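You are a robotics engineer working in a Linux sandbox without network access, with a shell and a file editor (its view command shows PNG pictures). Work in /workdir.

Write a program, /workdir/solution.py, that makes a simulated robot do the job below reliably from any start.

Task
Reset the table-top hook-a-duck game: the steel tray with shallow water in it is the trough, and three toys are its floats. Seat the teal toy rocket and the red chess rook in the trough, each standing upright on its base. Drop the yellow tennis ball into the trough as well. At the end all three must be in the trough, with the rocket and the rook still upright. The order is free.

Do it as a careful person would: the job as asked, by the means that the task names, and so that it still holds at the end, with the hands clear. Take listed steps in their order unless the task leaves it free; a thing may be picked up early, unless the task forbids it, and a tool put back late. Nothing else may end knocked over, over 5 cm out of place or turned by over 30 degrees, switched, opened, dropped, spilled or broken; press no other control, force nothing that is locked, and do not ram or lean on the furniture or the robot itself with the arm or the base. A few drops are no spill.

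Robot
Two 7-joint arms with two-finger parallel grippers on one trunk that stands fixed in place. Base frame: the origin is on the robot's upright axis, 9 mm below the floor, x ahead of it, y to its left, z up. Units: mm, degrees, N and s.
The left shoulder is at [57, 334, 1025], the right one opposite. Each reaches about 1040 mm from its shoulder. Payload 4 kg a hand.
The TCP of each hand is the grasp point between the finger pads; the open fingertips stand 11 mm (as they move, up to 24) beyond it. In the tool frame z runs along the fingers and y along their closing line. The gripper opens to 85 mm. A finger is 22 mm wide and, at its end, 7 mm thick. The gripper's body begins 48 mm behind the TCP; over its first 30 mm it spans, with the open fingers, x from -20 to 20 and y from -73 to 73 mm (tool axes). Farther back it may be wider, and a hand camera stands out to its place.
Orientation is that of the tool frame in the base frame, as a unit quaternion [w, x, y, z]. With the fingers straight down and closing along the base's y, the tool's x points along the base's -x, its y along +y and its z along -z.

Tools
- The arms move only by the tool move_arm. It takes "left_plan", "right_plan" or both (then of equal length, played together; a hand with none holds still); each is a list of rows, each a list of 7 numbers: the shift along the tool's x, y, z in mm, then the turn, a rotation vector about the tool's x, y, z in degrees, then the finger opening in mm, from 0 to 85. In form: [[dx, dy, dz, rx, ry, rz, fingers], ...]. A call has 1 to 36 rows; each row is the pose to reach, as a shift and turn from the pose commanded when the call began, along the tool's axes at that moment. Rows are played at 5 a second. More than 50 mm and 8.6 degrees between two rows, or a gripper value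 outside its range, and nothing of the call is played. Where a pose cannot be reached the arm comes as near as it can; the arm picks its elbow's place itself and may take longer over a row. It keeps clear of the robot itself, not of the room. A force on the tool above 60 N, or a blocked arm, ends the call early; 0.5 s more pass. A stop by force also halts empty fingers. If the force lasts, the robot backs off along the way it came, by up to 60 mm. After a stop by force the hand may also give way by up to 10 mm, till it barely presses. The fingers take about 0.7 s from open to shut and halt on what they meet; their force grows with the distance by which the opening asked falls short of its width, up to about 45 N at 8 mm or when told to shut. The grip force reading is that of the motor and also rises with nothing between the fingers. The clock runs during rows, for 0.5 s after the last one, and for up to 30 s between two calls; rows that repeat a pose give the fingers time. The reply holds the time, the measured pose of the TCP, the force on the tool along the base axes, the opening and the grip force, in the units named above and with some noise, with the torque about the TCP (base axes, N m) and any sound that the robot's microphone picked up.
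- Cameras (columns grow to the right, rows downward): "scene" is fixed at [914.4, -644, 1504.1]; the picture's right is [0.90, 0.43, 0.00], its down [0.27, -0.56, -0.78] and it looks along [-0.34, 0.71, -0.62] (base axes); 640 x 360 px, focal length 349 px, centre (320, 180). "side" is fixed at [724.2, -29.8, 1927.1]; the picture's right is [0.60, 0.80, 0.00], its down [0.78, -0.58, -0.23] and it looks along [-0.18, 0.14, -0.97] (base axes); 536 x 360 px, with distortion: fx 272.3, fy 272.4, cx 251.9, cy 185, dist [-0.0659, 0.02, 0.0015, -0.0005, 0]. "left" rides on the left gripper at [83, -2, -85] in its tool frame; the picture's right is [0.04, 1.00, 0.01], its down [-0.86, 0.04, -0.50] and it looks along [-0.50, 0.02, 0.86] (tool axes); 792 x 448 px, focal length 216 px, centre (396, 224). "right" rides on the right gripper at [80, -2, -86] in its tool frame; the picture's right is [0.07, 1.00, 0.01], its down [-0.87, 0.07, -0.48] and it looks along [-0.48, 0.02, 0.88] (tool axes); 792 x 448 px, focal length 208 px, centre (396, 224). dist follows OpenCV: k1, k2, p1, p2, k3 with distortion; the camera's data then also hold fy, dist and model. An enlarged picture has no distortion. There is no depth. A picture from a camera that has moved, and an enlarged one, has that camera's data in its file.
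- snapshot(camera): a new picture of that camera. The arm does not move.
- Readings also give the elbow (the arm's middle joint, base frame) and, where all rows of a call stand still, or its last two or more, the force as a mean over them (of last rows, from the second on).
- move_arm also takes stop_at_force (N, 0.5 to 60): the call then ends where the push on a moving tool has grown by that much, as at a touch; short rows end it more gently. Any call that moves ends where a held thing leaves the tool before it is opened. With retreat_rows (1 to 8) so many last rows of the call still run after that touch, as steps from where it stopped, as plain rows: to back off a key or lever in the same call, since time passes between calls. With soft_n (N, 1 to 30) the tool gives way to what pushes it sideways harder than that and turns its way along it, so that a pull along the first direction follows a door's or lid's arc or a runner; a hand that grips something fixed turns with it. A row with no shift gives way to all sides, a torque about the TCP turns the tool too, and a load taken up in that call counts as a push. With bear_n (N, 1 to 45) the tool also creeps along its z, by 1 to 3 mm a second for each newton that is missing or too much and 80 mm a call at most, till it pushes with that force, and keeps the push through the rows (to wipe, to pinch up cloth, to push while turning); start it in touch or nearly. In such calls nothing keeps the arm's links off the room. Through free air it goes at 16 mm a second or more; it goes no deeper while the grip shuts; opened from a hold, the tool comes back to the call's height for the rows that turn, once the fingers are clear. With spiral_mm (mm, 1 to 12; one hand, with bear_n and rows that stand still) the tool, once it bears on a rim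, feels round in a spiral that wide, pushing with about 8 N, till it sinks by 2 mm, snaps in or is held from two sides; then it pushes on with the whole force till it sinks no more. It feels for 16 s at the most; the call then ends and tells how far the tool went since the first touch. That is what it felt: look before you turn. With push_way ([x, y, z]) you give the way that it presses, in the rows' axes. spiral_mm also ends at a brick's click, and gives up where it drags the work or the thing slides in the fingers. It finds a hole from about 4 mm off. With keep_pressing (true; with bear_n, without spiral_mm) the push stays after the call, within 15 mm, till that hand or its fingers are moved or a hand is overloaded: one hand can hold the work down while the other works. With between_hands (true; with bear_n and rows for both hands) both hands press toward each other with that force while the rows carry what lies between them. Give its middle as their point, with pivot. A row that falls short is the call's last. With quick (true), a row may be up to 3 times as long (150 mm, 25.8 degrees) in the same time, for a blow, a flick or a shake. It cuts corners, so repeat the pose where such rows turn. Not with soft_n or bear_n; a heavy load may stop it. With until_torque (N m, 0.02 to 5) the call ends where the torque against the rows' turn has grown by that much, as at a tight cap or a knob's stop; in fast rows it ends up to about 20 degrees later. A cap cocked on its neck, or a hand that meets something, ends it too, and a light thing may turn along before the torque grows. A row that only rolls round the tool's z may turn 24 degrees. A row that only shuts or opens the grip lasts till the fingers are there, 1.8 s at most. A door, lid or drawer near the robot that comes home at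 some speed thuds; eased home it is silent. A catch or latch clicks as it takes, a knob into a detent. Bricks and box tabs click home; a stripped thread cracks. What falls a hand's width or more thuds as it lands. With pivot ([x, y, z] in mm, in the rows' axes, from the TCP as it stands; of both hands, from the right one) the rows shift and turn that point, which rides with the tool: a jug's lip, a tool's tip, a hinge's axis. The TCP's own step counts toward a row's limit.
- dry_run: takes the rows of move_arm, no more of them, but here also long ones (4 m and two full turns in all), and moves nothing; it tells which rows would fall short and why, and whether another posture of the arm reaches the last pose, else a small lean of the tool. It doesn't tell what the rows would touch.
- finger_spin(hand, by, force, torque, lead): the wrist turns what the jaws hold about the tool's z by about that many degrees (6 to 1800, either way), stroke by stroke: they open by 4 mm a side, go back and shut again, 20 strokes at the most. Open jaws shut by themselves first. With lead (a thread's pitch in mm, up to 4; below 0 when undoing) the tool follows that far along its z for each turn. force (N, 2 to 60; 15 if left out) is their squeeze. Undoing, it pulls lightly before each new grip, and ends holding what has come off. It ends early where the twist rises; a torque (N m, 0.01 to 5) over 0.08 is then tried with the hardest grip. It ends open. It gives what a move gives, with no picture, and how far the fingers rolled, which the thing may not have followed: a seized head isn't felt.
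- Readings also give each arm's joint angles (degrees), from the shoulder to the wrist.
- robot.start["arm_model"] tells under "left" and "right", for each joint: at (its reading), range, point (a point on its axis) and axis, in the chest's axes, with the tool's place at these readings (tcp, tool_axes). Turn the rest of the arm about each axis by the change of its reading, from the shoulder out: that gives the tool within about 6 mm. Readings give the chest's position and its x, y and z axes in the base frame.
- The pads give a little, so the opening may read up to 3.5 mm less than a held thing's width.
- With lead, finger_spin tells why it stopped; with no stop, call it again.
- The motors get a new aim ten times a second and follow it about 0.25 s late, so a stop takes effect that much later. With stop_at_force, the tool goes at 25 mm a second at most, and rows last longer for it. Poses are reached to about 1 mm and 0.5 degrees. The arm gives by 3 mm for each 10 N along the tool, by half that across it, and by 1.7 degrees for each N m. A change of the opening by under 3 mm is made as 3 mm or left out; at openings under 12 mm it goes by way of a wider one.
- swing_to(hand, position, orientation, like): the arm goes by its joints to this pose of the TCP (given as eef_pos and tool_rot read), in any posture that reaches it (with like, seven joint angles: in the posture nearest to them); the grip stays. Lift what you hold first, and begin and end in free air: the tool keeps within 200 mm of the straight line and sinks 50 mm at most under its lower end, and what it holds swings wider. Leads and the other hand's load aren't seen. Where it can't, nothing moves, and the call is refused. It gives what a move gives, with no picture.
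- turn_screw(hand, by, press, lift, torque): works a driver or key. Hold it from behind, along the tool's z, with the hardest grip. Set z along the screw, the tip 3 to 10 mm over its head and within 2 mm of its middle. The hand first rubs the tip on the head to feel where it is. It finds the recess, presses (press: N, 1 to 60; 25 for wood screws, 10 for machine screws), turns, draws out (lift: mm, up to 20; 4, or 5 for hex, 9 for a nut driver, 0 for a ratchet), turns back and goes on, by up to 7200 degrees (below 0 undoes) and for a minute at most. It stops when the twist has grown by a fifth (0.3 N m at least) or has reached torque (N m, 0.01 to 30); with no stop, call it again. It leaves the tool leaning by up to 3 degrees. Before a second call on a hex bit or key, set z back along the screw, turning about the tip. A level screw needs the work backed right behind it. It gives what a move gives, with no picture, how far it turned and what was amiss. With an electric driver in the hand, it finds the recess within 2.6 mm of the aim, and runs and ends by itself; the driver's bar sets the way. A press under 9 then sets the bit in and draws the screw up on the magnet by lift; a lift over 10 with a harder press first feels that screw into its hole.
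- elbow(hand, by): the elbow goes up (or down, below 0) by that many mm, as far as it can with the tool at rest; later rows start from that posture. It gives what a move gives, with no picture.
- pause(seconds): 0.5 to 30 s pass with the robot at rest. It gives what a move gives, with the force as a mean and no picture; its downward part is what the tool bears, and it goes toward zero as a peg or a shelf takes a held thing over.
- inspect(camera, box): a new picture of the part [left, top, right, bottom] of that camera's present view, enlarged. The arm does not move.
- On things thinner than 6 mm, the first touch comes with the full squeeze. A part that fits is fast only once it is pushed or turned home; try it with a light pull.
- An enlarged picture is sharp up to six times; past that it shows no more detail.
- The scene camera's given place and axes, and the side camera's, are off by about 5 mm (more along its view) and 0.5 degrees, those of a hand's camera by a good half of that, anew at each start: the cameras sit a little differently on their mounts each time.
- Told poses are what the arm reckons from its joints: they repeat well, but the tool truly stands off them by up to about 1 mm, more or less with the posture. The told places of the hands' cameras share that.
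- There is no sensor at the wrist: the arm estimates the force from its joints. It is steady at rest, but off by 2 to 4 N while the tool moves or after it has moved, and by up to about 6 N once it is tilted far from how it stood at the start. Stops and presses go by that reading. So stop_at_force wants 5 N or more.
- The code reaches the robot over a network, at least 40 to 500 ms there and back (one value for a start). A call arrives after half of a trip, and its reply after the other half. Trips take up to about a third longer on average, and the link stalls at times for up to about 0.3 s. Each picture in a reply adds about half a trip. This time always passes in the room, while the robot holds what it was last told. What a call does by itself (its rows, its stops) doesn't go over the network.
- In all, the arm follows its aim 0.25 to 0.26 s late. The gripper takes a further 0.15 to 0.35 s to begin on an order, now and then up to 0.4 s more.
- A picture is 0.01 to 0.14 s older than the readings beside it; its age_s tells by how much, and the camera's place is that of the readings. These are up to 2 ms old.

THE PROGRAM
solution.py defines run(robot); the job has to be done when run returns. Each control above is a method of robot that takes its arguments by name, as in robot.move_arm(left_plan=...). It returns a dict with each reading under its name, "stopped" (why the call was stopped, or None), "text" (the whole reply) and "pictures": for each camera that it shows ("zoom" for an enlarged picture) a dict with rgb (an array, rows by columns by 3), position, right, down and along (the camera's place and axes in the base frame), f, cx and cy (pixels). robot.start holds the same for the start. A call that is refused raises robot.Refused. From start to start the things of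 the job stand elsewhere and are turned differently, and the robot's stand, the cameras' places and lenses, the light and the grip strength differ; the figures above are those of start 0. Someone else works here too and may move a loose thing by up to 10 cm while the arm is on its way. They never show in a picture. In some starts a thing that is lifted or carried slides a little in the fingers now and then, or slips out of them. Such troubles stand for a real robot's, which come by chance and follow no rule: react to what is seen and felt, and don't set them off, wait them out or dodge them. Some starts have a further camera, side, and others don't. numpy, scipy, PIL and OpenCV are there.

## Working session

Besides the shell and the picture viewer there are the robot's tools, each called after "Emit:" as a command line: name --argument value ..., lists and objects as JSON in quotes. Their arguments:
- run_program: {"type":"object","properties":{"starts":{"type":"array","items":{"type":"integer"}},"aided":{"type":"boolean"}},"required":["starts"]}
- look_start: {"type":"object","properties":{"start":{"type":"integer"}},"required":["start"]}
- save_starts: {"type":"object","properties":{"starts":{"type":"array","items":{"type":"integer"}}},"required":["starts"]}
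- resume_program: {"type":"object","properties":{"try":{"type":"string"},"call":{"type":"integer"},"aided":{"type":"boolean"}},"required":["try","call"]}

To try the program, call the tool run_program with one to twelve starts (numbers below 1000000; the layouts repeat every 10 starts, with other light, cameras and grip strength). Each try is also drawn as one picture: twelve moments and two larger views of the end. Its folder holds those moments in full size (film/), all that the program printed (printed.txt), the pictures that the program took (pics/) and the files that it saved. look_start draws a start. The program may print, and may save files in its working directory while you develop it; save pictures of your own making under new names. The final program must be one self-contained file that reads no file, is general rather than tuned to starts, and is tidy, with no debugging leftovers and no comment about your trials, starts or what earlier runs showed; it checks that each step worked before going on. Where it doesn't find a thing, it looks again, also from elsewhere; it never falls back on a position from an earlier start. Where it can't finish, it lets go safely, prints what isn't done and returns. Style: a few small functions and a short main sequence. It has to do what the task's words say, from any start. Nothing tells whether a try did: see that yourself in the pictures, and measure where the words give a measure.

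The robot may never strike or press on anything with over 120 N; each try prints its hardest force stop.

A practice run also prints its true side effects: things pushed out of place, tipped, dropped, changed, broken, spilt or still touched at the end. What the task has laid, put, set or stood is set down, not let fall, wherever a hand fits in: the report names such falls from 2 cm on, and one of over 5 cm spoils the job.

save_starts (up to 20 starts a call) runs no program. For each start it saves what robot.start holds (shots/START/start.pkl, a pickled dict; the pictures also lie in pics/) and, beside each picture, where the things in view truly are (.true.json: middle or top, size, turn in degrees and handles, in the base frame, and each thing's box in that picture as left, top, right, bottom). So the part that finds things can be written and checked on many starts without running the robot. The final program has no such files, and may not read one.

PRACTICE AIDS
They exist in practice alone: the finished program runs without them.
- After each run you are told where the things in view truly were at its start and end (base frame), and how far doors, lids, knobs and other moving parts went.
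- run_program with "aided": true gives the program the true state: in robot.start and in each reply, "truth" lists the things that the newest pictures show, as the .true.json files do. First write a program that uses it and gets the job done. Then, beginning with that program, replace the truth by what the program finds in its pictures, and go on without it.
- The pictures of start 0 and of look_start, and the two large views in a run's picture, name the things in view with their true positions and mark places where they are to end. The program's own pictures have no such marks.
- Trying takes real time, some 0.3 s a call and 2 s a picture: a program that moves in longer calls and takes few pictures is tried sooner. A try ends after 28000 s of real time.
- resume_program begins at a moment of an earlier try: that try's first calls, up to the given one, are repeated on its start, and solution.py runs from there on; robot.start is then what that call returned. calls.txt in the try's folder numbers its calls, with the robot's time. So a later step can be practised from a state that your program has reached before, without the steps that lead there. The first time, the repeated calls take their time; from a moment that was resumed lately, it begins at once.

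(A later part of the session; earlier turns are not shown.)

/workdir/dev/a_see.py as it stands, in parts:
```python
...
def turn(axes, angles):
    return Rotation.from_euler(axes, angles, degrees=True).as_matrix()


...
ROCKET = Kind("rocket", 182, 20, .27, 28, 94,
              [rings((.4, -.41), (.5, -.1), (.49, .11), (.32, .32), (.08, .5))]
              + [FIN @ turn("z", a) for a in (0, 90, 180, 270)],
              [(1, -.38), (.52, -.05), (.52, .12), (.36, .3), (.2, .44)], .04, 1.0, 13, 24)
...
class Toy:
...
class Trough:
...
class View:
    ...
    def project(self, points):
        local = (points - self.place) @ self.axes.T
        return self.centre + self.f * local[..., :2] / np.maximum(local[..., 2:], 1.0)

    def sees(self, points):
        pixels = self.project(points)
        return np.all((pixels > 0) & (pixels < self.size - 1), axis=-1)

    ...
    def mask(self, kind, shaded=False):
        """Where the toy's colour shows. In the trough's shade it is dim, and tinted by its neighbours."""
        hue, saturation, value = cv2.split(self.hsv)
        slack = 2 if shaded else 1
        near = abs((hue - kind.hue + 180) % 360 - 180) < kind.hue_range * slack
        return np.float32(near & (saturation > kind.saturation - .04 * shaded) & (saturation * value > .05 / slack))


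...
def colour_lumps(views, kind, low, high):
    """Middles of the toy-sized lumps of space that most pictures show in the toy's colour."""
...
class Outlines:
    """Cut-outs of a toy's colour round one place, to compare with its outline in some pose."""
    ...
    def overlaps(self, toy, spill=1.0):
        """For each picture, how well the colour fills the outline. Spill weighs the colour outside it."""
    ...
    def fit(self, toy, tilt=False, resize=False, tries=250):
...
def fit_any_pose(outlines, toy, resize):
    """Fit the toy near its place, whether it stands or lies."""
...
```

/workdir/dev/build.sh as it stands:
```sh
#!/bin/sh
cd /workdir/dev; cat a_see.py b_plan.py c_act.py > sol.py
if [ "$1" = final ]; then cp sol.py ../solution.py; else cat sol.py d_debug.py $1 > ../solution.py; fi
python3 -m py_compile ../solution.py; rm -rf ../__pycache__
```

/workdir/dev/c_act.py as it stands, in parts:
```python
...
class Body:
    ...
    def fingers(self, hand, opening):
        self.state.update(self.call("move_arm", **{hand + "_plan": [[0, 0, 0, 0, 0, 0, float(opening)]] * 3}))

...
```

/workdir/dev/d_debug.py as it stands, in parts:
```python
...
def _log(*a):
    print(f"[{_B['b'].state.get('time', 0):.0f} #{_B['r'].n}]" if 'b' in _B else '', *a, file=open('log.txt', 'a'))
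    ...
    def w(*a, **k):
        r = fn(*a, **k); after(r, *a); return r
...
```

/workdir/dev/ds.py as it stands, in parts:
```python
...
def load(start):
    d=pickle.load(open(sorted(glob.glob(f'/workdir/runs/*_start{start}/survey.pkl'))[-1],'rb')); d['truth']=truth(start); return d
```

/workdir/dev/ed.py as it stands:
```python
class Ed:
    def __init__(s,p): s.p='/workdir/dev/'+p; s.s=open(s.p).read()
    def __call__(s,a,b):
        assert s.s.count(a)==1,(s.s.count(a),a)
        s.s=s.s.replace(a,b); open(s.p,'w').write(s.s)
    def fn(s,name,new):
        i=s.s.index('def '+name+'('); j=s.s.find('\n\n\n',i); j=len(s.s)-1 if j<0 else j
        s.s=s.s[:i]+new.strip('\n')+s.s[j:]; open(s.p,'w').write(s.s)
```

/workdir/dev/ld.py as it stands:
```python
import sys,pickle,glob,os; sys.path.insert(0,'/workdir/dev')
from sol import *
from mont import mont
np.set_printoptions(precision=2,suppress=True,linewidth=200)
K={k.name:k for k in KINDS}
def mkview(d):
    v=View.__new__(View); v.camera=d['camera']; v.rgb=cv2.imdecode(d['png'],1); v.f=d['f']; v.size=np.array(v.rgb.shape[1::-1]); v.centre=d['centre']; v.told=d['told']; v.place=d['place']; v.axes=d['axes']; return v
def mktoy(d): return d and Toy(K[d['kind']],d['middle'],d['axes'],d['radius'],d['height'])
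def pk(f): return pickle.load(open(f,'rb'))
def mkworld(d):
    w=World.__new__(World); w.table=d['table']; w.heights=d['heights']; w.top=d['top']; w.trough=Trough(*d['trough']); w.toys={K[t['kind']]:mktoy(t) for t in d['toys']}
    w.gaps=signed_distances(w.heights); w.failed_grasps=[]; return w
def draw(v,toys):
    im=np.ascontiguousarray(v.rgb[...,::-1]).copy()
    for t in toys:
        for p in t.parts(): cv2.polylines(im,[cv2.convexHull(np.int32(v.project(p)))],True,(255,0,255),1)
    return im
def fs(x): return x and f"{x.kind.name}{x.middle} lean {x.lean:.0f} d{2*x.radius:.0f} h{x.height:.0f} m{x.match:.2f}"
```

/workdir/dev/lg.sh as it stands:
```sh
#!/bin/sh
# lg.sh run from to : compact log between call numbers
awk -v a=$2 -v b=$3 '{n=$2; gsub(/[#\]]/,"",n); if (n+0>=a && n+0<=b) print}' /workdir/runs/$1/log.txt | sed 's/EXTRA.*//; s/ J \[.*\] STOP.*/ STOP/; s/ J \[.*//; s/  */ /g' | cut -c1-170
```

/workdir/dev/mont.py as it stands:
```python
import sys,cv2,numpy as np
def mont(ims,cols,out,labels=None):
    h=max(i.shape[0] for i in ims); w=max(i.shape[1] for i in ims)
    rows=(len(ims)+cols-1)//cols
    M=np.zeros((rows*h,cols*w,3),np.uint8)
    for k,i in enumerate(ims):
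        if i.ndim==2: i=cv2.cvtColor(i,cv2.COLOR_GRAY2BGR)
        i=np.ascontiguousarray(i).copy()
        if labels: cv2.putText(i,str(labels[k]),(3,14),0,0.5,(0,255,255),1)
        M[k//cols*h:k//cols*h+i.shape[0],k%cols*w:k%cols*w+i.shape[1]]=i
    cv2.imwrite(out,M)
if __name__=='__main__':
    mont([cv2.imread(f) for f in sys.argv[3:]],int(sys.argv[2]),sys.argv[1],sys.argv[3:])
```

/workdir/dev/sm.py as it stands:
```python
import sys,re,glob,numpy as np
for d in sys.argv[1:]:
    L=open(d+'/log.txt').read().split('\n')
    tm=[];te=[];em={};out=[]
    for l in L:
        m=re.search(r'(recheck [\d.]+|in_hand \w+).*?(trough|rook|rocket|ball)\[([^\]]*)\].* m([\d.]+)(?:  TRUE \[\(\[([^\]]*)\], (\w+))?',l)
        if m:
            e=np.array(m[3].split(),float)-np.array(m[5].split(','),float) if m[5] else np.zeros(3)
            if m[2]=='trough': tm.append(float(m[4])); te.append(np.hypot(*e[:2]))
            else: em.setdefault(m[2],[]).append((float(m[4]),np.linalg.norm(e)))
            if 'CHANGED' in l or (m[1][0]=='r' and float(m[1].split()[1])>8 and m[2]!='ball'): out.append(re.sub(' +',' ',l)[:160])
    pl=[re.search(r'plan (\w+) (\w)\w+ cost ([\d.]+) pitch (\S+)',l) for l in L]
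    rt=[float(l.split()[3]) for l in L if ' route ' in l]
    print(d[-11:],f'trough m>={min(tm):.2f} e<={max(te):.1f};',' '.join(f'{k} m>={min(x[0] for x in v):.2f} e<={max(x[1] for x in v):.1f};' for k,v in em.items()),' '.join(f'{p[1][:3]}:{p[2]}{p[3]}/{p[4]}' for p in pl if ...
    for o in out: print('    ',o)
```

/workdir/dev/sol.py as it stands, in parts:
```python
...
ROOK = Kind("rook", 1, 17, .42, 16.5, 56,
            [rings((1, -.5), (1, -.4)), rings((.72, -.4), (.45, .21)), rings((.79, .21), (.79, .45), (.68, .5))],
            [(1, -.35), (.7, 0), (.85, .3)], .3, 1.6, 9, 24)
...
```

View /tmp/m.png

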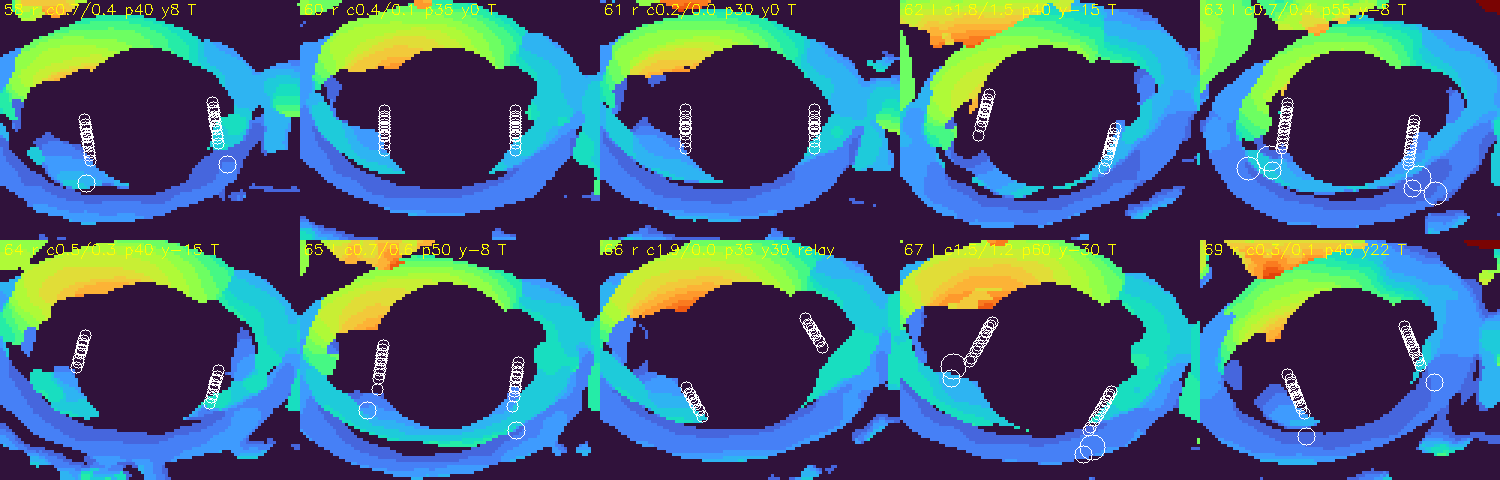

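```bash
cd /workdir; cat > dev/a.py <<'E'
from ld import *
vs=[mkview(v) for v in pk('/workdir/runs/010_start62/views_45.pkl')]; w=pk('/workdir/runs/010_start62/world_45.pkl'); tr=Trough(*w['trough'])
for m in colour_lumps(vs,ROCKET,720,850):
    t=Toy(ROCKET,m,np.eye(3),28,94); o=Outlines(vs,t,tr); f=fit_any_pose(o,t,True); print(m,fs(f),np.sort(o.overlaps(f))[::-1])
t=Toy(ROCKET,np.array([547,415,777.]),turn('z',-163),27,94); o=Outlines(vs,t,tr); f=o.fit(t); ov=o.overlaps(f); print(fs(f),ov)
ims=[]
for v in [v for v in vs if v.sees(t.middle)]:
    c=v.project(t.middle); r=v.f*72/np.linalg.norm(t.middle-v.place)
    M=np.float32([[55/r,0,55-c[0]*55/r],[0,55/r,55-c[1]*55/r]])
    ims+=[np.vstack([cv2.warpAffine(i,M,(110,110)) for i in (v.rgb[...,::-1],np.uint8(np.dstack([v.mask(ROCKET)]*3)*255))])]
mont(ims,len(ims)//2+1,'/tmp/m.png',[f'{x:.2f}' for x in ov])
E
python3 dev/a.py
```

```text
[1076.   44.  756.] rocket[1070.46   42.48  762.88] lean 42 d45 h75 m0.59 [0.67 0.62 0.61 0.6  0.57 0.56 0.56 0.55 0.55 0.54 0.51 0.5  0.5  0.48 0.47 0.45 0.43 0.35 0.35]
[548. 412. 752.] rocket[546.82 413.72 776.22] lean 1 d48 h87 m0.73 [0.9  0.82 0.8  0.74 0.41 0.32 0.32 0.31 0.3  0.29 0.28]
[ 856. -504.  720.] rocket[ 856.26 -503.7   730.  ] lean 77 d45 h75 m0.55 [0.59 0.59 0.58 0.55 0.54 0.53 0.5  0.48 0.39 0.33 0.3  0.13 0.13 0.1 ]
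[608. 560. 720.] rocket[585.8  557.86 704.33] lean 90 d67 h113 m0.60 [0.66 0.59 0.58 0.58 0.58 0.55 0.55 0.55 0.54 0.52 0.48]
[524. 596. 720.] rocket[540.07 572.77 712.15] lean 73 d67 h113 m0.44 [0.61 0.54 0.37 0.35 0.34 0.33 0.33 0.32 0.32 0.32 0.3 ]
rocket[546.83 414.24 773.67] lean 0 d54 h94 m0.64 [0.25 0.68 0.66 0.25 0.81 0.69 0.3  0.24 0.23 0.34 0.3 ]
```

View /tmp/m.png

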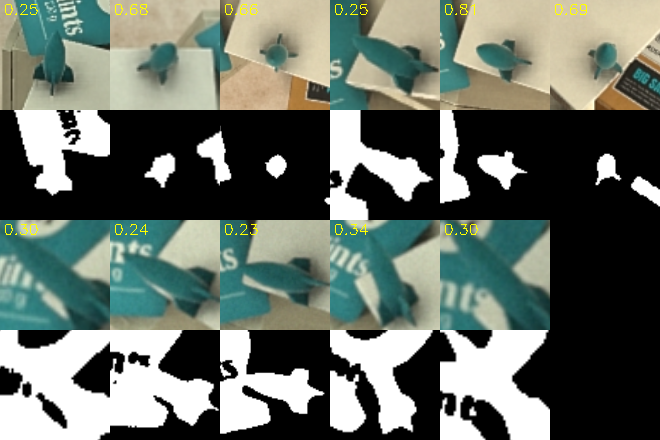

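```bash
cd /workdir; cat > dev/t_band.py <<'E'
from ld import *
import sol
FAR=float(sys.argv[1]); KER=cv2.getStructuringElement(cv2.MORPH_RECT,(11,11))
def overlaps(self, toy, spill=1.0):
    parts, overlaps = toy.parts(), []
    for place, to_cut, mask, seen, trust in self.cuts:
        drawn = np.zeros((3 * self.SIZE, 3 * self.SIZE), np.uint8)
        for part in parts:
            p = (part - place) @ to_cut.T
            cv2.fillConvexPoly(drawn, cv2.convexHull(np.int32(48 * p[:, :2] / p[:, 2:] + 16)), 255, shift=4)
        drawn = cv2.resize(drawn, mask.shape, interpolation=cv2.INTER_AREA)
        near = FAR + (1-FAR)/255*np.float32(cv2.dilate(drawn,KER))
        drawn = drawn * seen / 255
        shared = np.minimum(drawn, mask)
        overlaps.append(shared.sum() / ((drawn + spill * near * trust * (mask - shared)).sum() + 1))
    return np.array(overlaps)
Outlines.overlaps=overlaps
out={}
for d in sorted(glob.glob('/workdir/runs/010*')+glob.glob('/workdir/runs/00[89]*2')):
    f=glob.glob(d+'/views_4?.pkl')[0]; vs=[mkview(v) for v in pk(f)]; w=pk(sorted(glob.glob(d+'/plan_??.pkl'))[0])[0]; tr=Trough(*w['trough'][:3],68)
    for k in (ROOK,ROCKET):
        tm=[t for t in w['toys'] if t['kind']==k.name][0]['middle']; r=[]
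        for m in colour_lumps(vs,k,w['table']-10,w['table']+120):
            t=Toy(k,m,np.eye(3),k.radius,k.height); o=Outlines(vs,t,tr); g=fit_any_pose(o,t,True)
            r.append((np.linalg.norm(g.middle-tm)<15,np.sort(o.overlaps(g))[::-1],g.lean,g.bottom-w['table'],g.radius/k.radius,g.height/k.height,g.middle))
        out[d[-2:],k.name]=r
pickle.dump(out,open(f'/tmp/band{FAR}.pkl','wb'))
E
export OMP_NUM_THREADS=1; (timeout 570 python3 dev/t_band.py 1.0 & timeout 570 python3 dev/t_band.py 0.15; wait); cat > dev/a.py <<'E'
import pickle,numpy as np
for F in (1.0,0.15):
  o=pickle.load(open(f'/tmp/band{F}.pkl','rb'))
  for div in (2,3):
    for k in ('rook','rocket'):
        sc=lambda x:x[1][:max(2,len(x[1])//div)].mean() if len(x[1])>1 else 0
        print(F,div,k,' '.join(f"{max([sc(x) for x in r if x[0]],default=0):.2f}/{max([sc(x) for x in r if not x[0]],default=0):.2f}"[1:] for (s,kk),r in o.items() if kk==k))
E
python3 dev/a.py
```

```text
1.0 2 rook .93/0.76 .91/0.68 .93/0.71 .93/0.73 .93/0.75 .93/0.70 .94/0.71 .95/0.78 .91/0.67 .94/0.69 .93/0.73 .91/0.73
1.0 2 rocket .87/0.59 .84/0.64 .90/0.62 .91/0.58 .90/0.72 .73/0.61 .91/0.60 .92/0.66 .90/0.62 .91/0.61 .93/0.68 .88/0.65
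1.0 3 rook .94/0.79 .92/0.71 .94/0.75 .93/0.76 .94/0.80 .94/0.73 .94/0.76 .95/0.81 .92/0.68 .94/0.77 .94/0.80 .92/0.74
1.0 3 rocket .90/0.63 .85/0.67 .91/0.63 .92/0.60 .91/0.76 .84/0.63 .91/0.61 .93/0.69 .91/0.65 .91/0.64 .94/0.72 .89/0.67
0.15 2 rook .93/0.76 .91/0.71 .93/0.71 .93/0.77 .93/0.79 .93/0.72 .94/0.74 .95/0.79 .92/0.71 .94/0.71 .93/0.76 .91/0.76
0.15 2 rocket .87/0.68 .84/0.73 .90/0.76 .91/0.64 .91/0.78 .78/0.72 .91/0.74 .92/0.76 .89/0.69 .91/0.74 .93/0.75 .88/0.78
0.15 3 rook .94/0.79 .92/0.72 .94/0.75 .93/0.79 .94/0.81 .94/0.73 .94/0.76 .95/0.81 .93/0.72 .94/0.77 .94/0.81 .92/0.77
0.15 3 rocket .90/0.71 .85/0.74 .91/0.77 .92/0.65 .91/0.80 .83/0.73 .91/0.75 .93/0.77 .91/0.71 .91/0.77 .94/0.77 .89/0.79
```

```bash
cd /workdir/dev; python3 - <<'E'
from ed import Ed
a=Ed('a_see.py')
a("[-max(2, len(self.cuts) // 2):]","[-max(2, len(self.cuts) // 3 + 1):]")
a("better half of the pictures","best third of the pictures")
E
cat > x_slip.py <<'E'

# ---- practice only: let the toy fall once
_S = {}
_bring, _lower = bring, lower
def _fall(body, hand, held, where):
    if 'pick' not in _S:
        r = np.random.default_rng(int(abs(body.first['left'][:3, 3].sum() * 10)))
        _S['pick'] = (['rook', 'rocket', 'rook', 'rocket', 'ball'][r.integers(5)], ['lift', 'lift', 'goal'][r.integers(3)])
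    if _S['pick'] == (held.kind.name, where):
        print('SIMULATED SLIP', _S['pick']); _log('SLIP'); _S['pick'] = None
        body.fingers(hand, min(85, held.width + 30)); body.fingers(hand, 0)
def bring(body, world, plan, held, *a):
    _fall(body, plan.hand, held, 'lift'); return _bring(body, world, plan, held, *a)
def lower(body, world, hand, pose, held):
    _fall(body, hand, held, 'goal'); return _lower(body, world, hand, pose, held)
E
./build.sh x_slip.py
```

```text
(no output)
```

Emit:
run_program --starts '[62,58,70,71,73,74,75,79]' --aided true

```text
start 62: the program ran to its end; ended at 378 s after 222 calls; force stops 0; side effects: none; picture: runs/011_start62/film.png
truly, at the start (base frame, mm): toy rocket middle [547.0, 415.0, 777.0], turned -163.0 degrees; wash tank top [733.0, 229.0, 733.0], turned 102.0 degrees; chess rook middle [567.0, 118.0, 758.0], turned 175.0 degrees; tennis ball middle [913.0, 31.0, 766.0], turned 138.0 degrees; steel wash tank middle [733.0, 229.0, 765.0], turned -168.0 degrees; craft vinyl roll middle [752.0, 439.0, 886.0], turned 16.0 degrees; sweet bag middle [530.0, 582.0, 695.0], turned -56.0 degrees
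truly, at the end (base frame, mm): toy rocket middle [773.0, 215.0, 782.0], turned -95.0 degrees; wash tank top [733.0, 229.0, 733.0], turned 102.0 degrees; chess rook middle [757.0, 260.0, 763.0], turned -134.0 degrees; tennis ball middle [706.0, 222.0, 766.0], turned 133.0 degrees; steel wash tank middle [733.0, 229.0, 765.0], turned -168.0 degrees
truly, parts that move: filament printer power switch turns from -7 (shut) to 7 (open) degrees: -7 at the start, -7 to -7 on the way, -7 at the end; filament printer head slides from 0 (shut) to 144 (open) mm: 0 at the start, 0 to 0 on the way, 0 at the end; filament printer print key slides from 0 (shut) to 2 (open) mm: -0 at the start, -0 to -0 on the way, -0 at the end; photo printer output flap turns from 0 (shut) to 90 (open) degrees: 0 at the start, 0 to 0 on the way, 0 at the end; photo printer power key slides from 0 (shut) to 2 (open) mm: -0 at the start, -0 to -0 on the way, -0 at the end; photo printer print key slides from 0 (shut) to 2 (open) mm: -0 at the start, -0 to -0 on the way, -0 at the end; filament printer bed slides from -29 (shut) to 29 (open) mm: 0 at the start, 0 to 0 on the way, 0 at the end; filament printer gantry slides from -126 (shut) to 20 (open) mm: -0.4 at the start, -0.4 to -0.4 on the way, -0.4 at the end
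SIMULATED SLIP ('ball', 'lift')
Putting the ball down: the ball slipped out
Done: all three toys are in the trough.

start 58: the program ran to its end; ended at 681 s after 385 calls; force stops 0; side effects: order rook tipped; order rook was dropped, not set down; picture: runs/011_start58/film.png
truly, at the start (base frame, mm): toy rocket middle [599.0, 319.0, 783.0], turned -88.0 degrees; wash tank top [642.0, 74.0, 739.0], turned 74.0 degrees; chess rook middle [645.0, -44.0, 764.0], turned 30.0 degrees; tennis ball middle [867.0, -100.0, 772.0], turned -70.0 degrees; steel wash tank middle [642.0, 74.0, 771.0], turned 164.0 degrees; craft vinyl roll middle [728.0, -269.0, 891.0], turned -129.0 degrees; packing list middle [666.0, -236.0, 737.0], its own corners [[523.0, -142.0, 737.0], [530.0, -340.0, 737.0], [809.0, -331.0, 740.0], [803.0, -133.0, 736.0]], 100% lying open
truly, at the end (base frame, mm): toy rocket middle [667.0, 45.0, 787.0], turned -73.0 degrees; wash tank top [642.0, 74.0, 739.0], turned 74.0 degrees; chess rook middle [446.0, -67.0, 320.0], turned 11.0 degrees; tennis ball middle [617.0, 83.0, 772.0], turned -72.0 degrees; steel wash tank middle [642.0, 74.0, 771.0], turned 164.0 degrees
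truly, parts that move: filament printer power switch turns from -7 (shut) to 7 (open) degrees: -7 at the start, -7 to -7 on the way, -7 at the end; filament printer print key slides from 0 (shut) to 2 (open) mm: -0 at the start, -0 to -0 on the way, -0 at the end; photo printer power key slides from 0 (shut) to 2 (open) mm: -0 at the start, -0 to -0 on the way, -0 at the end; photo printer print key slides from 0 (shut) to 2 (open) mm: -0 at the start, -0 to -0 on the way, -0 at the end; photo printer output flap turns from 0 (shut) to 90 (open) degrees: 0 at the start, 0 to 0 on the way, 0 at the end
SIMULATED SLIP ('rook', 'lift')
Putting the rook down: the rook slipped out
Not done: rook

start 70: the program ran to its end; ended at 319 s after 196 calls; force stops 0; side effects: toy rocket was dropped, not set down; toy rocket was let fall 8 cm into its place; picture: runs/011_start70/film.png
truly, at the start (base frame, mm): toy rocket middle [857.0, 151.0, 789.0], turned 121.0 degrees; wash tank top [707.0, 9.0, 745.0], turned -97.0 degrees; chess rook middle [656.0, -111.0, 770.0], turned -53.0 degrees; tennis ball middle [897.0, -168.0, 779.0], turned 71.0 degrees; steel wash tank middle [707.0, 9.0, 777.0], turned -7.0 degrees; biscuit box middle [671.0, -316.0, 818.0], turned 71.0 degrees; packing list middle [682.0, -297.0, 742.0], its own corners [[546.0, -185.0, 742.0], [532.0, -389.0, 743.0], [819.0, -409.0, 743.0], [833.0, -205.0, 742.0]], 100% lying open; spray primer can middle [773.0, 276.0, 827.0], turned -142.0 degrees
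truly, at the end (base frame, mm): toy rocket middle [688.0, 13.0, 793.0], turned 173.0 degrees; wash tank top [707.0, 9.0, 745.0], turned -97.0 degrees; chess rook middle [731.0, -27.0, 774.0], turned -123.0 degrees; tennis ball middle [747.0, 17.0, 779.0], turned 94.0 degrees; steel wash tank middle [707.0, 9.0, 777.0], turned -7.0 degrees
truly, parts that move: filament printer power switch turns from -7 (shut) to 7 (open) degrees: -7 at the start, -7 to -7 on the way, -7 at the end; filament printer print key slides from 0 (shut) to 2 (open) mm: -0 at the start, -0 to -0 on the way, -0 at the end; photo printer power key slides from 0 (shut) to 2 (open) mm: -0 at the start, -0 to -0 on the way, -0 at the end; photo printer print key slides from 0 (shut) to 2 (open) mm: -0 at the start, -0 to -0 on the way, -0 at the end; photo printer output flap turns from 0 (shut) to 90 (open) degrees: 0 at the start, 0 to 0 on the way, 0 at the end; filament printer head slides from 0 (shut) to 146 (open) mm: 0 at the start, 0 to 0 on the way, 0 at the end
SIMULATED SLIP ('rocket', 'goal')
Putting the rocket down: the rocket slipped out
Done: all three toys are in the trough.

start 71: the program ran to its end; ended at 398 s after 182 calls; force stops 1, the hardest at 113 N; side effects: order rook on the floor; order rook was dropped, not set down; picture: runs/011_start71/film.png
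truly, at the start (base frame, mm): toy rocket middle [639.0, 258.0, 709.0], turned -87.0 degrees; wash tank top [683.0, 53.0, 669.0], turned 17.0 degrees; chess rook middle [571.0, -70.0, 692.0], turned -100.0 degrees; tennis ball middle [873.0, -159.0, 702.0], turned -144.0 degrees; steel wash tank middle [683.0, 53.0, 698.0], turned 107.0 degrees; packing list middle [658.0, -272.0, 667.0], its own corners [[526.0, -162.0, 667.0], [510.0, -360.0, 667.0], [790.0, -382.0, 667.0], [806.0, -184.0, 667.0]], 100% lying open; washing-up liquid middle [810.0, 280.0, 768.0], turned 169.0 degrees
truly, at the end (base frame, mm): toy rocket middle [653.0, 78.0, 712.0], turned -87.0 degrees; wash tank top [683.0, 53.0, 669.0], turned 17.0 degrees; chess rook middle [380.0, -41.0, 34.0], turned 70.0 degrees; tennis ball middle [702.0, 35.0, 702.0], turned -174.0 degrees; steel wash tank middle [683.0, 53.0, 698.0], turned 107.0 degrees
truly, parts that move: photo printer output flap turns from 0 (shut) to 90 (open) degrees: 0 at the start, 0 to 0 on the way, 0 at the end; photo printer power key slides from 0 (shut) to 2 (open) mm: -0 at the start, -0 to -0 on the way, -0 at the end; photo printer print key slides from 0 (shut) to 2 (open) mm: -0 at the start, -0 to -0 on the way, -0 at the end; filament printer power switch turns from -7 (shut) to 7 (open) degrees: -7 at the start, -7 to -7 on the way, -7 at the end; filament printer print key slides from 0 (shut) to 2 (open) mm: -0 at the start, -0 to -0 on the way, -0 at the end; filament printer gantry slides from -113 (shut) to 18 (open) mm: -0.5 at the start, -0.5 to -0.5 on the way, -0.5 at the end
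SIMULATED SLIP ('rook', 'lift')
Putting the rook down: the rook slipped out
Moving the rook: the left hand didn't arrive (out of reach)
Moving the rook: the left hand didn't arrive (stopped in row 19 (left hand): the force on the tool passed its limit at 113 N (the readings are from after the stop); the commanded pose is now the measured one)
Moving the rook: the left hand didn't arrive (stopped in row 17 (left hand): the arm was blocked (hand on something outside); the commanded pose is now the measured one)
Moving the rook: the left hand didn't arrive (stopped in row 17 (left hand): the arm was blocked (hand on something outside); the commanded pose is now the measured one)
Not done: rook

start 73: the program ran to its end; ended at 691 s after 394 calls; force stops 0; side effects: toy rocket tipped; toy rocket on the floor; toy rocket was dropped, not set down; picture: runs/011_start73/film.png
truly, at the start (base frame, mm): toy rocket middle [532.0, 96.0, 783.0], turned 120.0 degrees; wash tank top [615.0, 282.0, 739.0], turned 116.0 degrees; chess rook middle [676.0, -36.0, 764.0], turned -45.0 degrees; tennis ball middle [859.0, -90.0, 770.0], turned -9.0 degrees; steel wash tank middle [615.0, 282.0, 771.0], turned -154.0 degrees; craft vinyl roll middle [585.0, -198.0, 890.0], turned 92.0 degrees; craft vinyl roll middle [701.0, -210.0, 890.0], turned 170.0 degrees; sweet bag middle [531.0, 521.0, 700.0], turned -85.0 degrees
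truly, at the end (base frame, mm): toy rocket middle [307.0, 264.0, 22.0], turned -78.0 degrees; wash tank top [615.0, 281.0, 739.0], turned 116.0 degrees; chess rook middle [601.0, 246.0, 768.0], turned -53.0 degrees; tennis ball middle [635.0, 295.0, 771.0], turned 54.0 degrees; steel wash tank middle [615.0, 281.0, 771.0], turned -154.0 degrees
truly, parts that move: filament printer power switch turns from -7 (shut) to 7 (open) degrees: -7 at the start, -7 to -7 on the way, -7 at the end; filament printer print key slides from 0 (shut) to 2 (open) mm: -0 at the start, -0 to -0 on the way, -0 at the end; photo printer power key slides from 0 (shut) to 2 (open) mm: -0 at the start, -0 to -0 on the way, -0 at the end; photo printer print key slides from 0 (shut) to 2 (open) mm: -0 at the start, -0 to -0 on the way, -0 at the end; photo printer output flap turns from 0 (shut) to 90 (open) degrees: 0 at the start, 0 to 0 on the way, 0 at the end
SIMULATED SLIP ('rocket', 'lift')
Putting the rocket down: the rocket slipped out
Not done: rocket

start 74: the program ran to its end; ended at 315 s after 197 calls; force stops 0; side effects: none; picture: runs/011_start74/film.png
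truly, at the start (base frame, mm): toy rocket middle [770.0, 274.0, 791.0], turned -82.0 degrees; wash tank top [626.0, 178.0, 746.0], turned -10.0 degrees; chess rook middle [702.0, -64.0, 771.0], turned -179.0 degrees; tennis ball middle [917.0, -153.0, 782.0], turned -89.0 degrees; steel wash tank middle [626.0, 178.0, 778.0], turned 80.0 degrees; biscuit box middle [730.0, -289.0, 819.0], turned -108.0 degrees
truly, at the end (base frame, mm): toy rocket middle [609.0, 214.0, 795.0], turned -100.0 degrees; wash tank top [627.0, 177.0, 746.0], turned -10.0 degrees; chess rook middle [663.0, 206.0, 775.0], turned -100.0 degrees; tennis ball middle [621.0, 145.0, 782.0], turned -23.0 degrees; steel wash tank middle [627.0, 177.0, 778.0], turned 80.0 degrees
truly, parts that move: filament printer power switch turns from -7 (shut) to 7 (open) degrees: -7 at the start, -7 to -7 on the way, -7 at the end; filament printer print key slides from 0 (shut) to 2 (open) mm: -0 at the start, -0 to -0 on the way, -0 at the end; photo printer print key slides from 0 (shut) to 2 (open) mm: -0 at the start, -0 to -0 on the way, -0 at the end; photo printer output flap turns from 0 (shut) to 90 (open) degrees: 0 at the start, 0 to 0 on the way, 0 at the end
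SIMULATED SLIP ('ball', 'goal')
Putting the ball down: the ball slipped out
Done: all three toys are in the trough.

start 75: the program ran to its end; ended at 427 s after 238 calls; force stops 0; side effects: toy rocket tipped; picture: runs/011_start75/film.png
truly, at the start (base frame, mm): toy rocket middle [631.0, 375.0, 787.0], turned 34.0 degrees; wash tank top [679.0, 133.0, 742.0], turned -151.0 degrees; chess rook middle [546.0, -80.0, 767.0], turned -135.0 degrees; tennis ball middle [901.0, -72.0, 777.0], turned 86.0 degrees; steel wash tank middle [679.0, 133.0, 774.0], turned -61.0 degrees; spray primer can middle [617.0, -181.0, 826.0], turned -153.0 degrees; lid middle [757.0, -180.0, 871.0], turned 155.0 degrees; jar of beetroot middle [757.0, -180.0, 807.0], turned 155.0 degrees; packing list middle [677.0, -235.0, 739.0], its own corners [[521.0, -132.0, 739.0], [528.0, -347.0, 739.0], [833.0, -337.0, 739.0], [826.0, -122.0, 739.0]], 100% lying open
truly, at the end (base frame, mm): toy rocket middle [719.0, 525.0, 704.0], turned 161.0 degrees; wash tank top [679.0, 133.0, 742.0], turned -151.0 degrees; chess rook middle [686.0, 178.0, 772.0], turned 21.0 degrees; tennis ball middle [698.0, 109.0, 777.0], turned 64.0 degrees; steel wash tank middle [679.0, 133.0, 774.0], turned -61.0 degrees
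truly, parts that move: photo printer power key slides from 0 (shut) to 2 (open) mm: -0 at the start, -0 to -0 on the way, -0 at the end; photo printer print key slides from 0 (shut) to 2 (open) mm: -0 at the start, -0 to -0 on the way, -0 at the end; filament printer power switch turns from -7 (shut) to 7 (open) degrees: -7 at the start, -7 to -7 on the way, -7 at the end; photo printer output flap turns from 0 (shut) to 90 (open) degrees: 0 at the start, 0 to 0 on the way, 0 at the end; filament printer print key slides from 0 (shut) to 2 (open) mm: -0 at the start, -0 to -0 on the way, -0 at the end
SIMULATED SLIP ('rocket', 'lift')
Putting the rocket down: the rocket slipped out
Putting the rocket down: the rocket slipped out
Not done: rocket

start 79: the program ran to its end; ended at 408 s after 274 calls; force stops 0; side effects: toy rocket was dropped, not set down; toy rocket was let fall 10 cm into its place; picture: runs/011_start79/film.png
truly, at the start (base frame, mm): toy rocket middle [616.0, 215.0, 699.0], turned -5.0 degrees; wash tank top [635.0, 70.0, 660.0], turned -86.0 degrees; chess rook middle [665.0, -34.0, 682.0], turned 82.0 degrees; tennis ball middle [912.0, -64.0, 692.0], turned -56.0 degrees; steel wash tank middle [635.0, 70.0, 689.0], turned 4.0 degrees; packing list middle [707.0, -206.0, 658.0], its own corners [[569.0, -110.0, 658.0], [570.0, -304.0, 658.0], [845.0, -303.0, 658.0], [844.0, -109.0, 657.0]], 100% lying open; sweet bag middle [579.0, 557.0, 626.0], turned -75.0 degrees
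truly, at the end (base frame, mm): toy rocket middle [641.0, 79.0, 703.0], turned -23.0 degrees; wash tank top [635.0, 68.0, 660.0], turned -87.0 degrees; chess rook middle [664.0, 44.0, 686.0], turned 114.0 degrees; tennis ball middle [598.0, 57.0, 692.0], turned -97.0 degrees; steel wash tank middle [635.0, 68.0, 689.0], turned 3.0 degrees
truly, parts that move: filament printer power switch turns from -7 (shut) to 7 (open) degrees: -7 at the start, -7 to -7 on the way, -7 at the end; filament printer print key slides from 0 (shut) to 2 (open) mm: -0 at the start, -0 to -0 on the way, -0 at the end; photo printer power key slides from 0 (shut) to 2 (open) mm: -0 at the start, -0 to -0 on the way, -0 at the end; photo printer print key slides from 0 (shut) to 2 (open) mm: -0 at the start, -0 to -0 on the way, -0 at the end
SIMULATED SLIP ('rocket', 'goal')
Putting the rocket down: the rocket slipped out
Putting the ball down: the ball didn't come to rest where it should
Putting the ball down: the ball didn't come to rest where it should
Putting the ball down: the ball didn't come to rest where it should
Done: all three toys are in the trough.
```

```bash
cd /workdir; python3 dev/sm.py runs/011*
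```

```text
011_start58 trough m>=0.31 e<=1.1; rook m>=0.91 e<=0.9; rocket m>=0.90 e<=3.2; ball m>=0.96 e<=6.6; roo:l0.39/-20 roc:l0.00/5 bal:r0.63/30 route<=0.01
011_start62 trough m>=0.34 e<=1.7; rook m>=0.94 e<=1.6; rocket m>=0.88 e<=1.9; ball m>=0.92 e<=2.2; roo:l0.55/-20 roc:l0.02/10 bal:l1.68/40 bal:l1.17/40 route<=0.45
011_start70 trough m>=0.31 e<=1.1; rook m>=0.90 e<=2.0; rocket m>=0.89 e<=1.9; ball m>=0.95 e<=2.4; roo:l0.43/20 roc:l0.31/30 bal:r4.50/35 route<=0.38
011_start71 trough m>=0.31 e<=1.2; rook m>=0.94 e<=1.1; rocket m>=0.91 e<=1.9; ball m>=0.95 e<=3.8; roo:l0.28/-15 roo:l4.52/35 roo:l4.52/35 roo:l4.52/35 roo:l4.52/35 roc:l0.00/0 bal:r0.32/30 route<=1868.62
011_start73 trough m>=0.31 e<=0.7; rook m>=0.91 e<=5.5; rocket m>=0.89 e<=4.5; ball m>=0.94 e<=2.7; roo:l0.41/15 roc:l0.05/-5 roc:l0.05/-5 bal:l1.23/50 route<=0.92
     [134 #87] recheck 61.7 rocket[575.8 51.4 780.2] lean 0 head 0 d47 h87 m0.89 TRUE [([575.0, 53.0, 783.0], 0)]
011_start74 trough m>=0.31 e<=3.1; rook m>=0.90 e<=3.8; rocket m>=0.88 e<=4.1; ball m>=0.92 e<=4.3; roo:l0.27/20 roc:l0.02/10 bal:r0.30/45 route<=0.05
     [124 #65] in_hand CHANGED [-2.2 -0. -1.4] 0.0 rook[660.3 206.4 871.6] lean 0 head -91 d34 h56 m0.90 TRUE [([661.0, 206.0, 870.0], 0)]
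     [206 #136] in_hand CHANGED [-5.6 0. -1.4] 0.0 ball[621.4 137.6 882.8] lean 30 head 61 d71 h71 m0.92 TRUE [([622.0, 139.0, 883.0], 29)]
011_start75 trough m>=0.36 e<=2.0; rook m>=0.90 e<=3.8; rocket m>=0.92 e<=1.6; ball m>=0.97 e<=3.4; roo:l0.34/-20 roc:l0.05/0 roc:l0.05/0 bal:r0.72/35 route<=0.19
011_start79 trough m>=0.31 e<=2.5; rook m>=0.92 e<=3.3; rocket m>=0.91 e<=2.8; ball m>=0.95 e<=4.0; roo:l0.53/15 roc:l0.00/0 bal:r5.66/55 bal:r2.99/45 route<=0.06
```

```bash
cd /workdir; n=$(grep -m1 SLIP runs/011_start71/log.txt | sed 's/.*#\([0-9]*\)\].*/\1/'); dev/lg.sh 011_start71 $((n+40)) $((n+52)) | grep -v -e 'find ro[c]' -e 'find ball' | cut -c1-130 | tail -16; echo; n=$(grep 'plan rocket' runs/011_start75/log.txt | tail -1 | sed 's/.*#\([0-9]*\)\].*/\1/'); dev/lg.sh 011_start75 $((n-1)) $((n+16)) | cut -c1-130; grep -n -e SLIP -e 'plan rock' runs/011_start75/log.txt | cut -c1-40
```

```text
[199 #96] mv right [590.5, -30.8, 1209.2] w 85.1 F [-0.2, 1.3, 1.5]
[202 #98] mv right [420.9, 89.9, 1211.3] w 85.1 F [0.2, 3.3, 1.2]
[206 #100] mv right [509.0, -140.5, 1209.7] w 85.1 F [0.3, 2.1, 1.8]
[209 #102] mv right [498.6, -268.7, 1209.9] w 85.1 F [0.0, 2.3, 1.7]
[215 #104] mv right [440.3, -541.1, 1209.6] w 85.1 F [-0.9, 3.7, 1.8]
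[218 #105] world table 665.8 trough[682.7 53.7 728.1] yaw 107.4 [147.4 117.6] m0.47 rook[788.3 284.3 722. ] lean 167 head 171 d40 
[218 #105] plan rook left cost 4.52 pitch 35 yaw -15.0 goal [703.2 90.8 702.4] lean 0
[218 #106] swing right [439.6, -539.7, 1210.1] w 85.1 F [-0.9, 2.4, 0.6]
[252 #106] route 1868.62 top 545
[252 #107] mv left [724.0, 358.9, 807.1] w 85.1 F [-1.4, -1.6, -0.4]
[262 #107] plan rook left cost 4.52 pitch 35 yaw -15.0 goal [703.2 90.8 702.4] lean 0
[262 #107] route 1868.62 top 448

[230 #137] mv right [439.3, -539.9, 1210.1] w 85.2 F [2.5, -1.0, -0.2]
[233 #138] find rook[686.3 177.3 772.6] lean 1 head -82 d34 h57 m0.89
[233 #138] find ball[900.2 -73.6 778.1] lean 0 head 0 d73 h73 m0.96
[233 #138] world table 739.0 trough[679.2 131.1 808.8] yaw 118.7 [158.8 127.8] m0.49 rook[686.3 177.3 772.6] lean 0 head 0 d34 h57
[233 #138] plan rocket left cost 0.05 pitch 0 yaw -142.5 goal [638.7 148.7 788.6] lean 0
[233 #139] swing right [439.7, -540.1, 1210.1] w 85.2 F [-0.5, -0.8, 0.7]
[265 #139] route 0.00 top 462
[265 #140] mv left [630.6, 374.9, 896.4] w 84.8 F [-0.4, 0.8, 1.2]
[269 #143] recheck 2.6 rocket[630.3 374.8 787.5] lean 0 head 0 d56 h93 m0.92 TRUE [([631.0, 376.0, 787.0], 0)]
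[269 #144] mv left [630.8, 375.0, 889.2] w 52.0 F [-0.1, 0.2, 0.8]
[271 #145] mv left [629.9, 374.2, 804.3] w 52.0 F [0.0, 0.6, 1.7]
[276 #147] mv left [630.0, 374.2, 804.5] w 30.8 F [0.0, 0.4, 2.2]
[278 #148] mv left [629.7, 374.1, 880.2] w 0.0 F [-0.1, 0.4, 0.2] STOP
[280 #149] mv left [629.6, 374.0, 880.1] w 12.0 F [-0.2, 0.3, 0.4]
[282 #150] mv left [629.8, 374.2, 889.4] w 12.0 F [-0.5, 1.5, 1.6]
[283 #151] mv left [629.7, 374.1, 889.1] w 85.2 F [-0.3, 1.6, 1.5]
[285 #154] recheck 0.4 trough[679.1 131.2 808.8] yaw 118.9 [158.8 127.8] m0.39 TRUE [([679.0, 133.0, 774.0], 0)]
48:[146 #77] plan rocket left cost 0.05 
56:[164 #86] SLIP
86:[233 #138] plan rocket left cost 0.05
```

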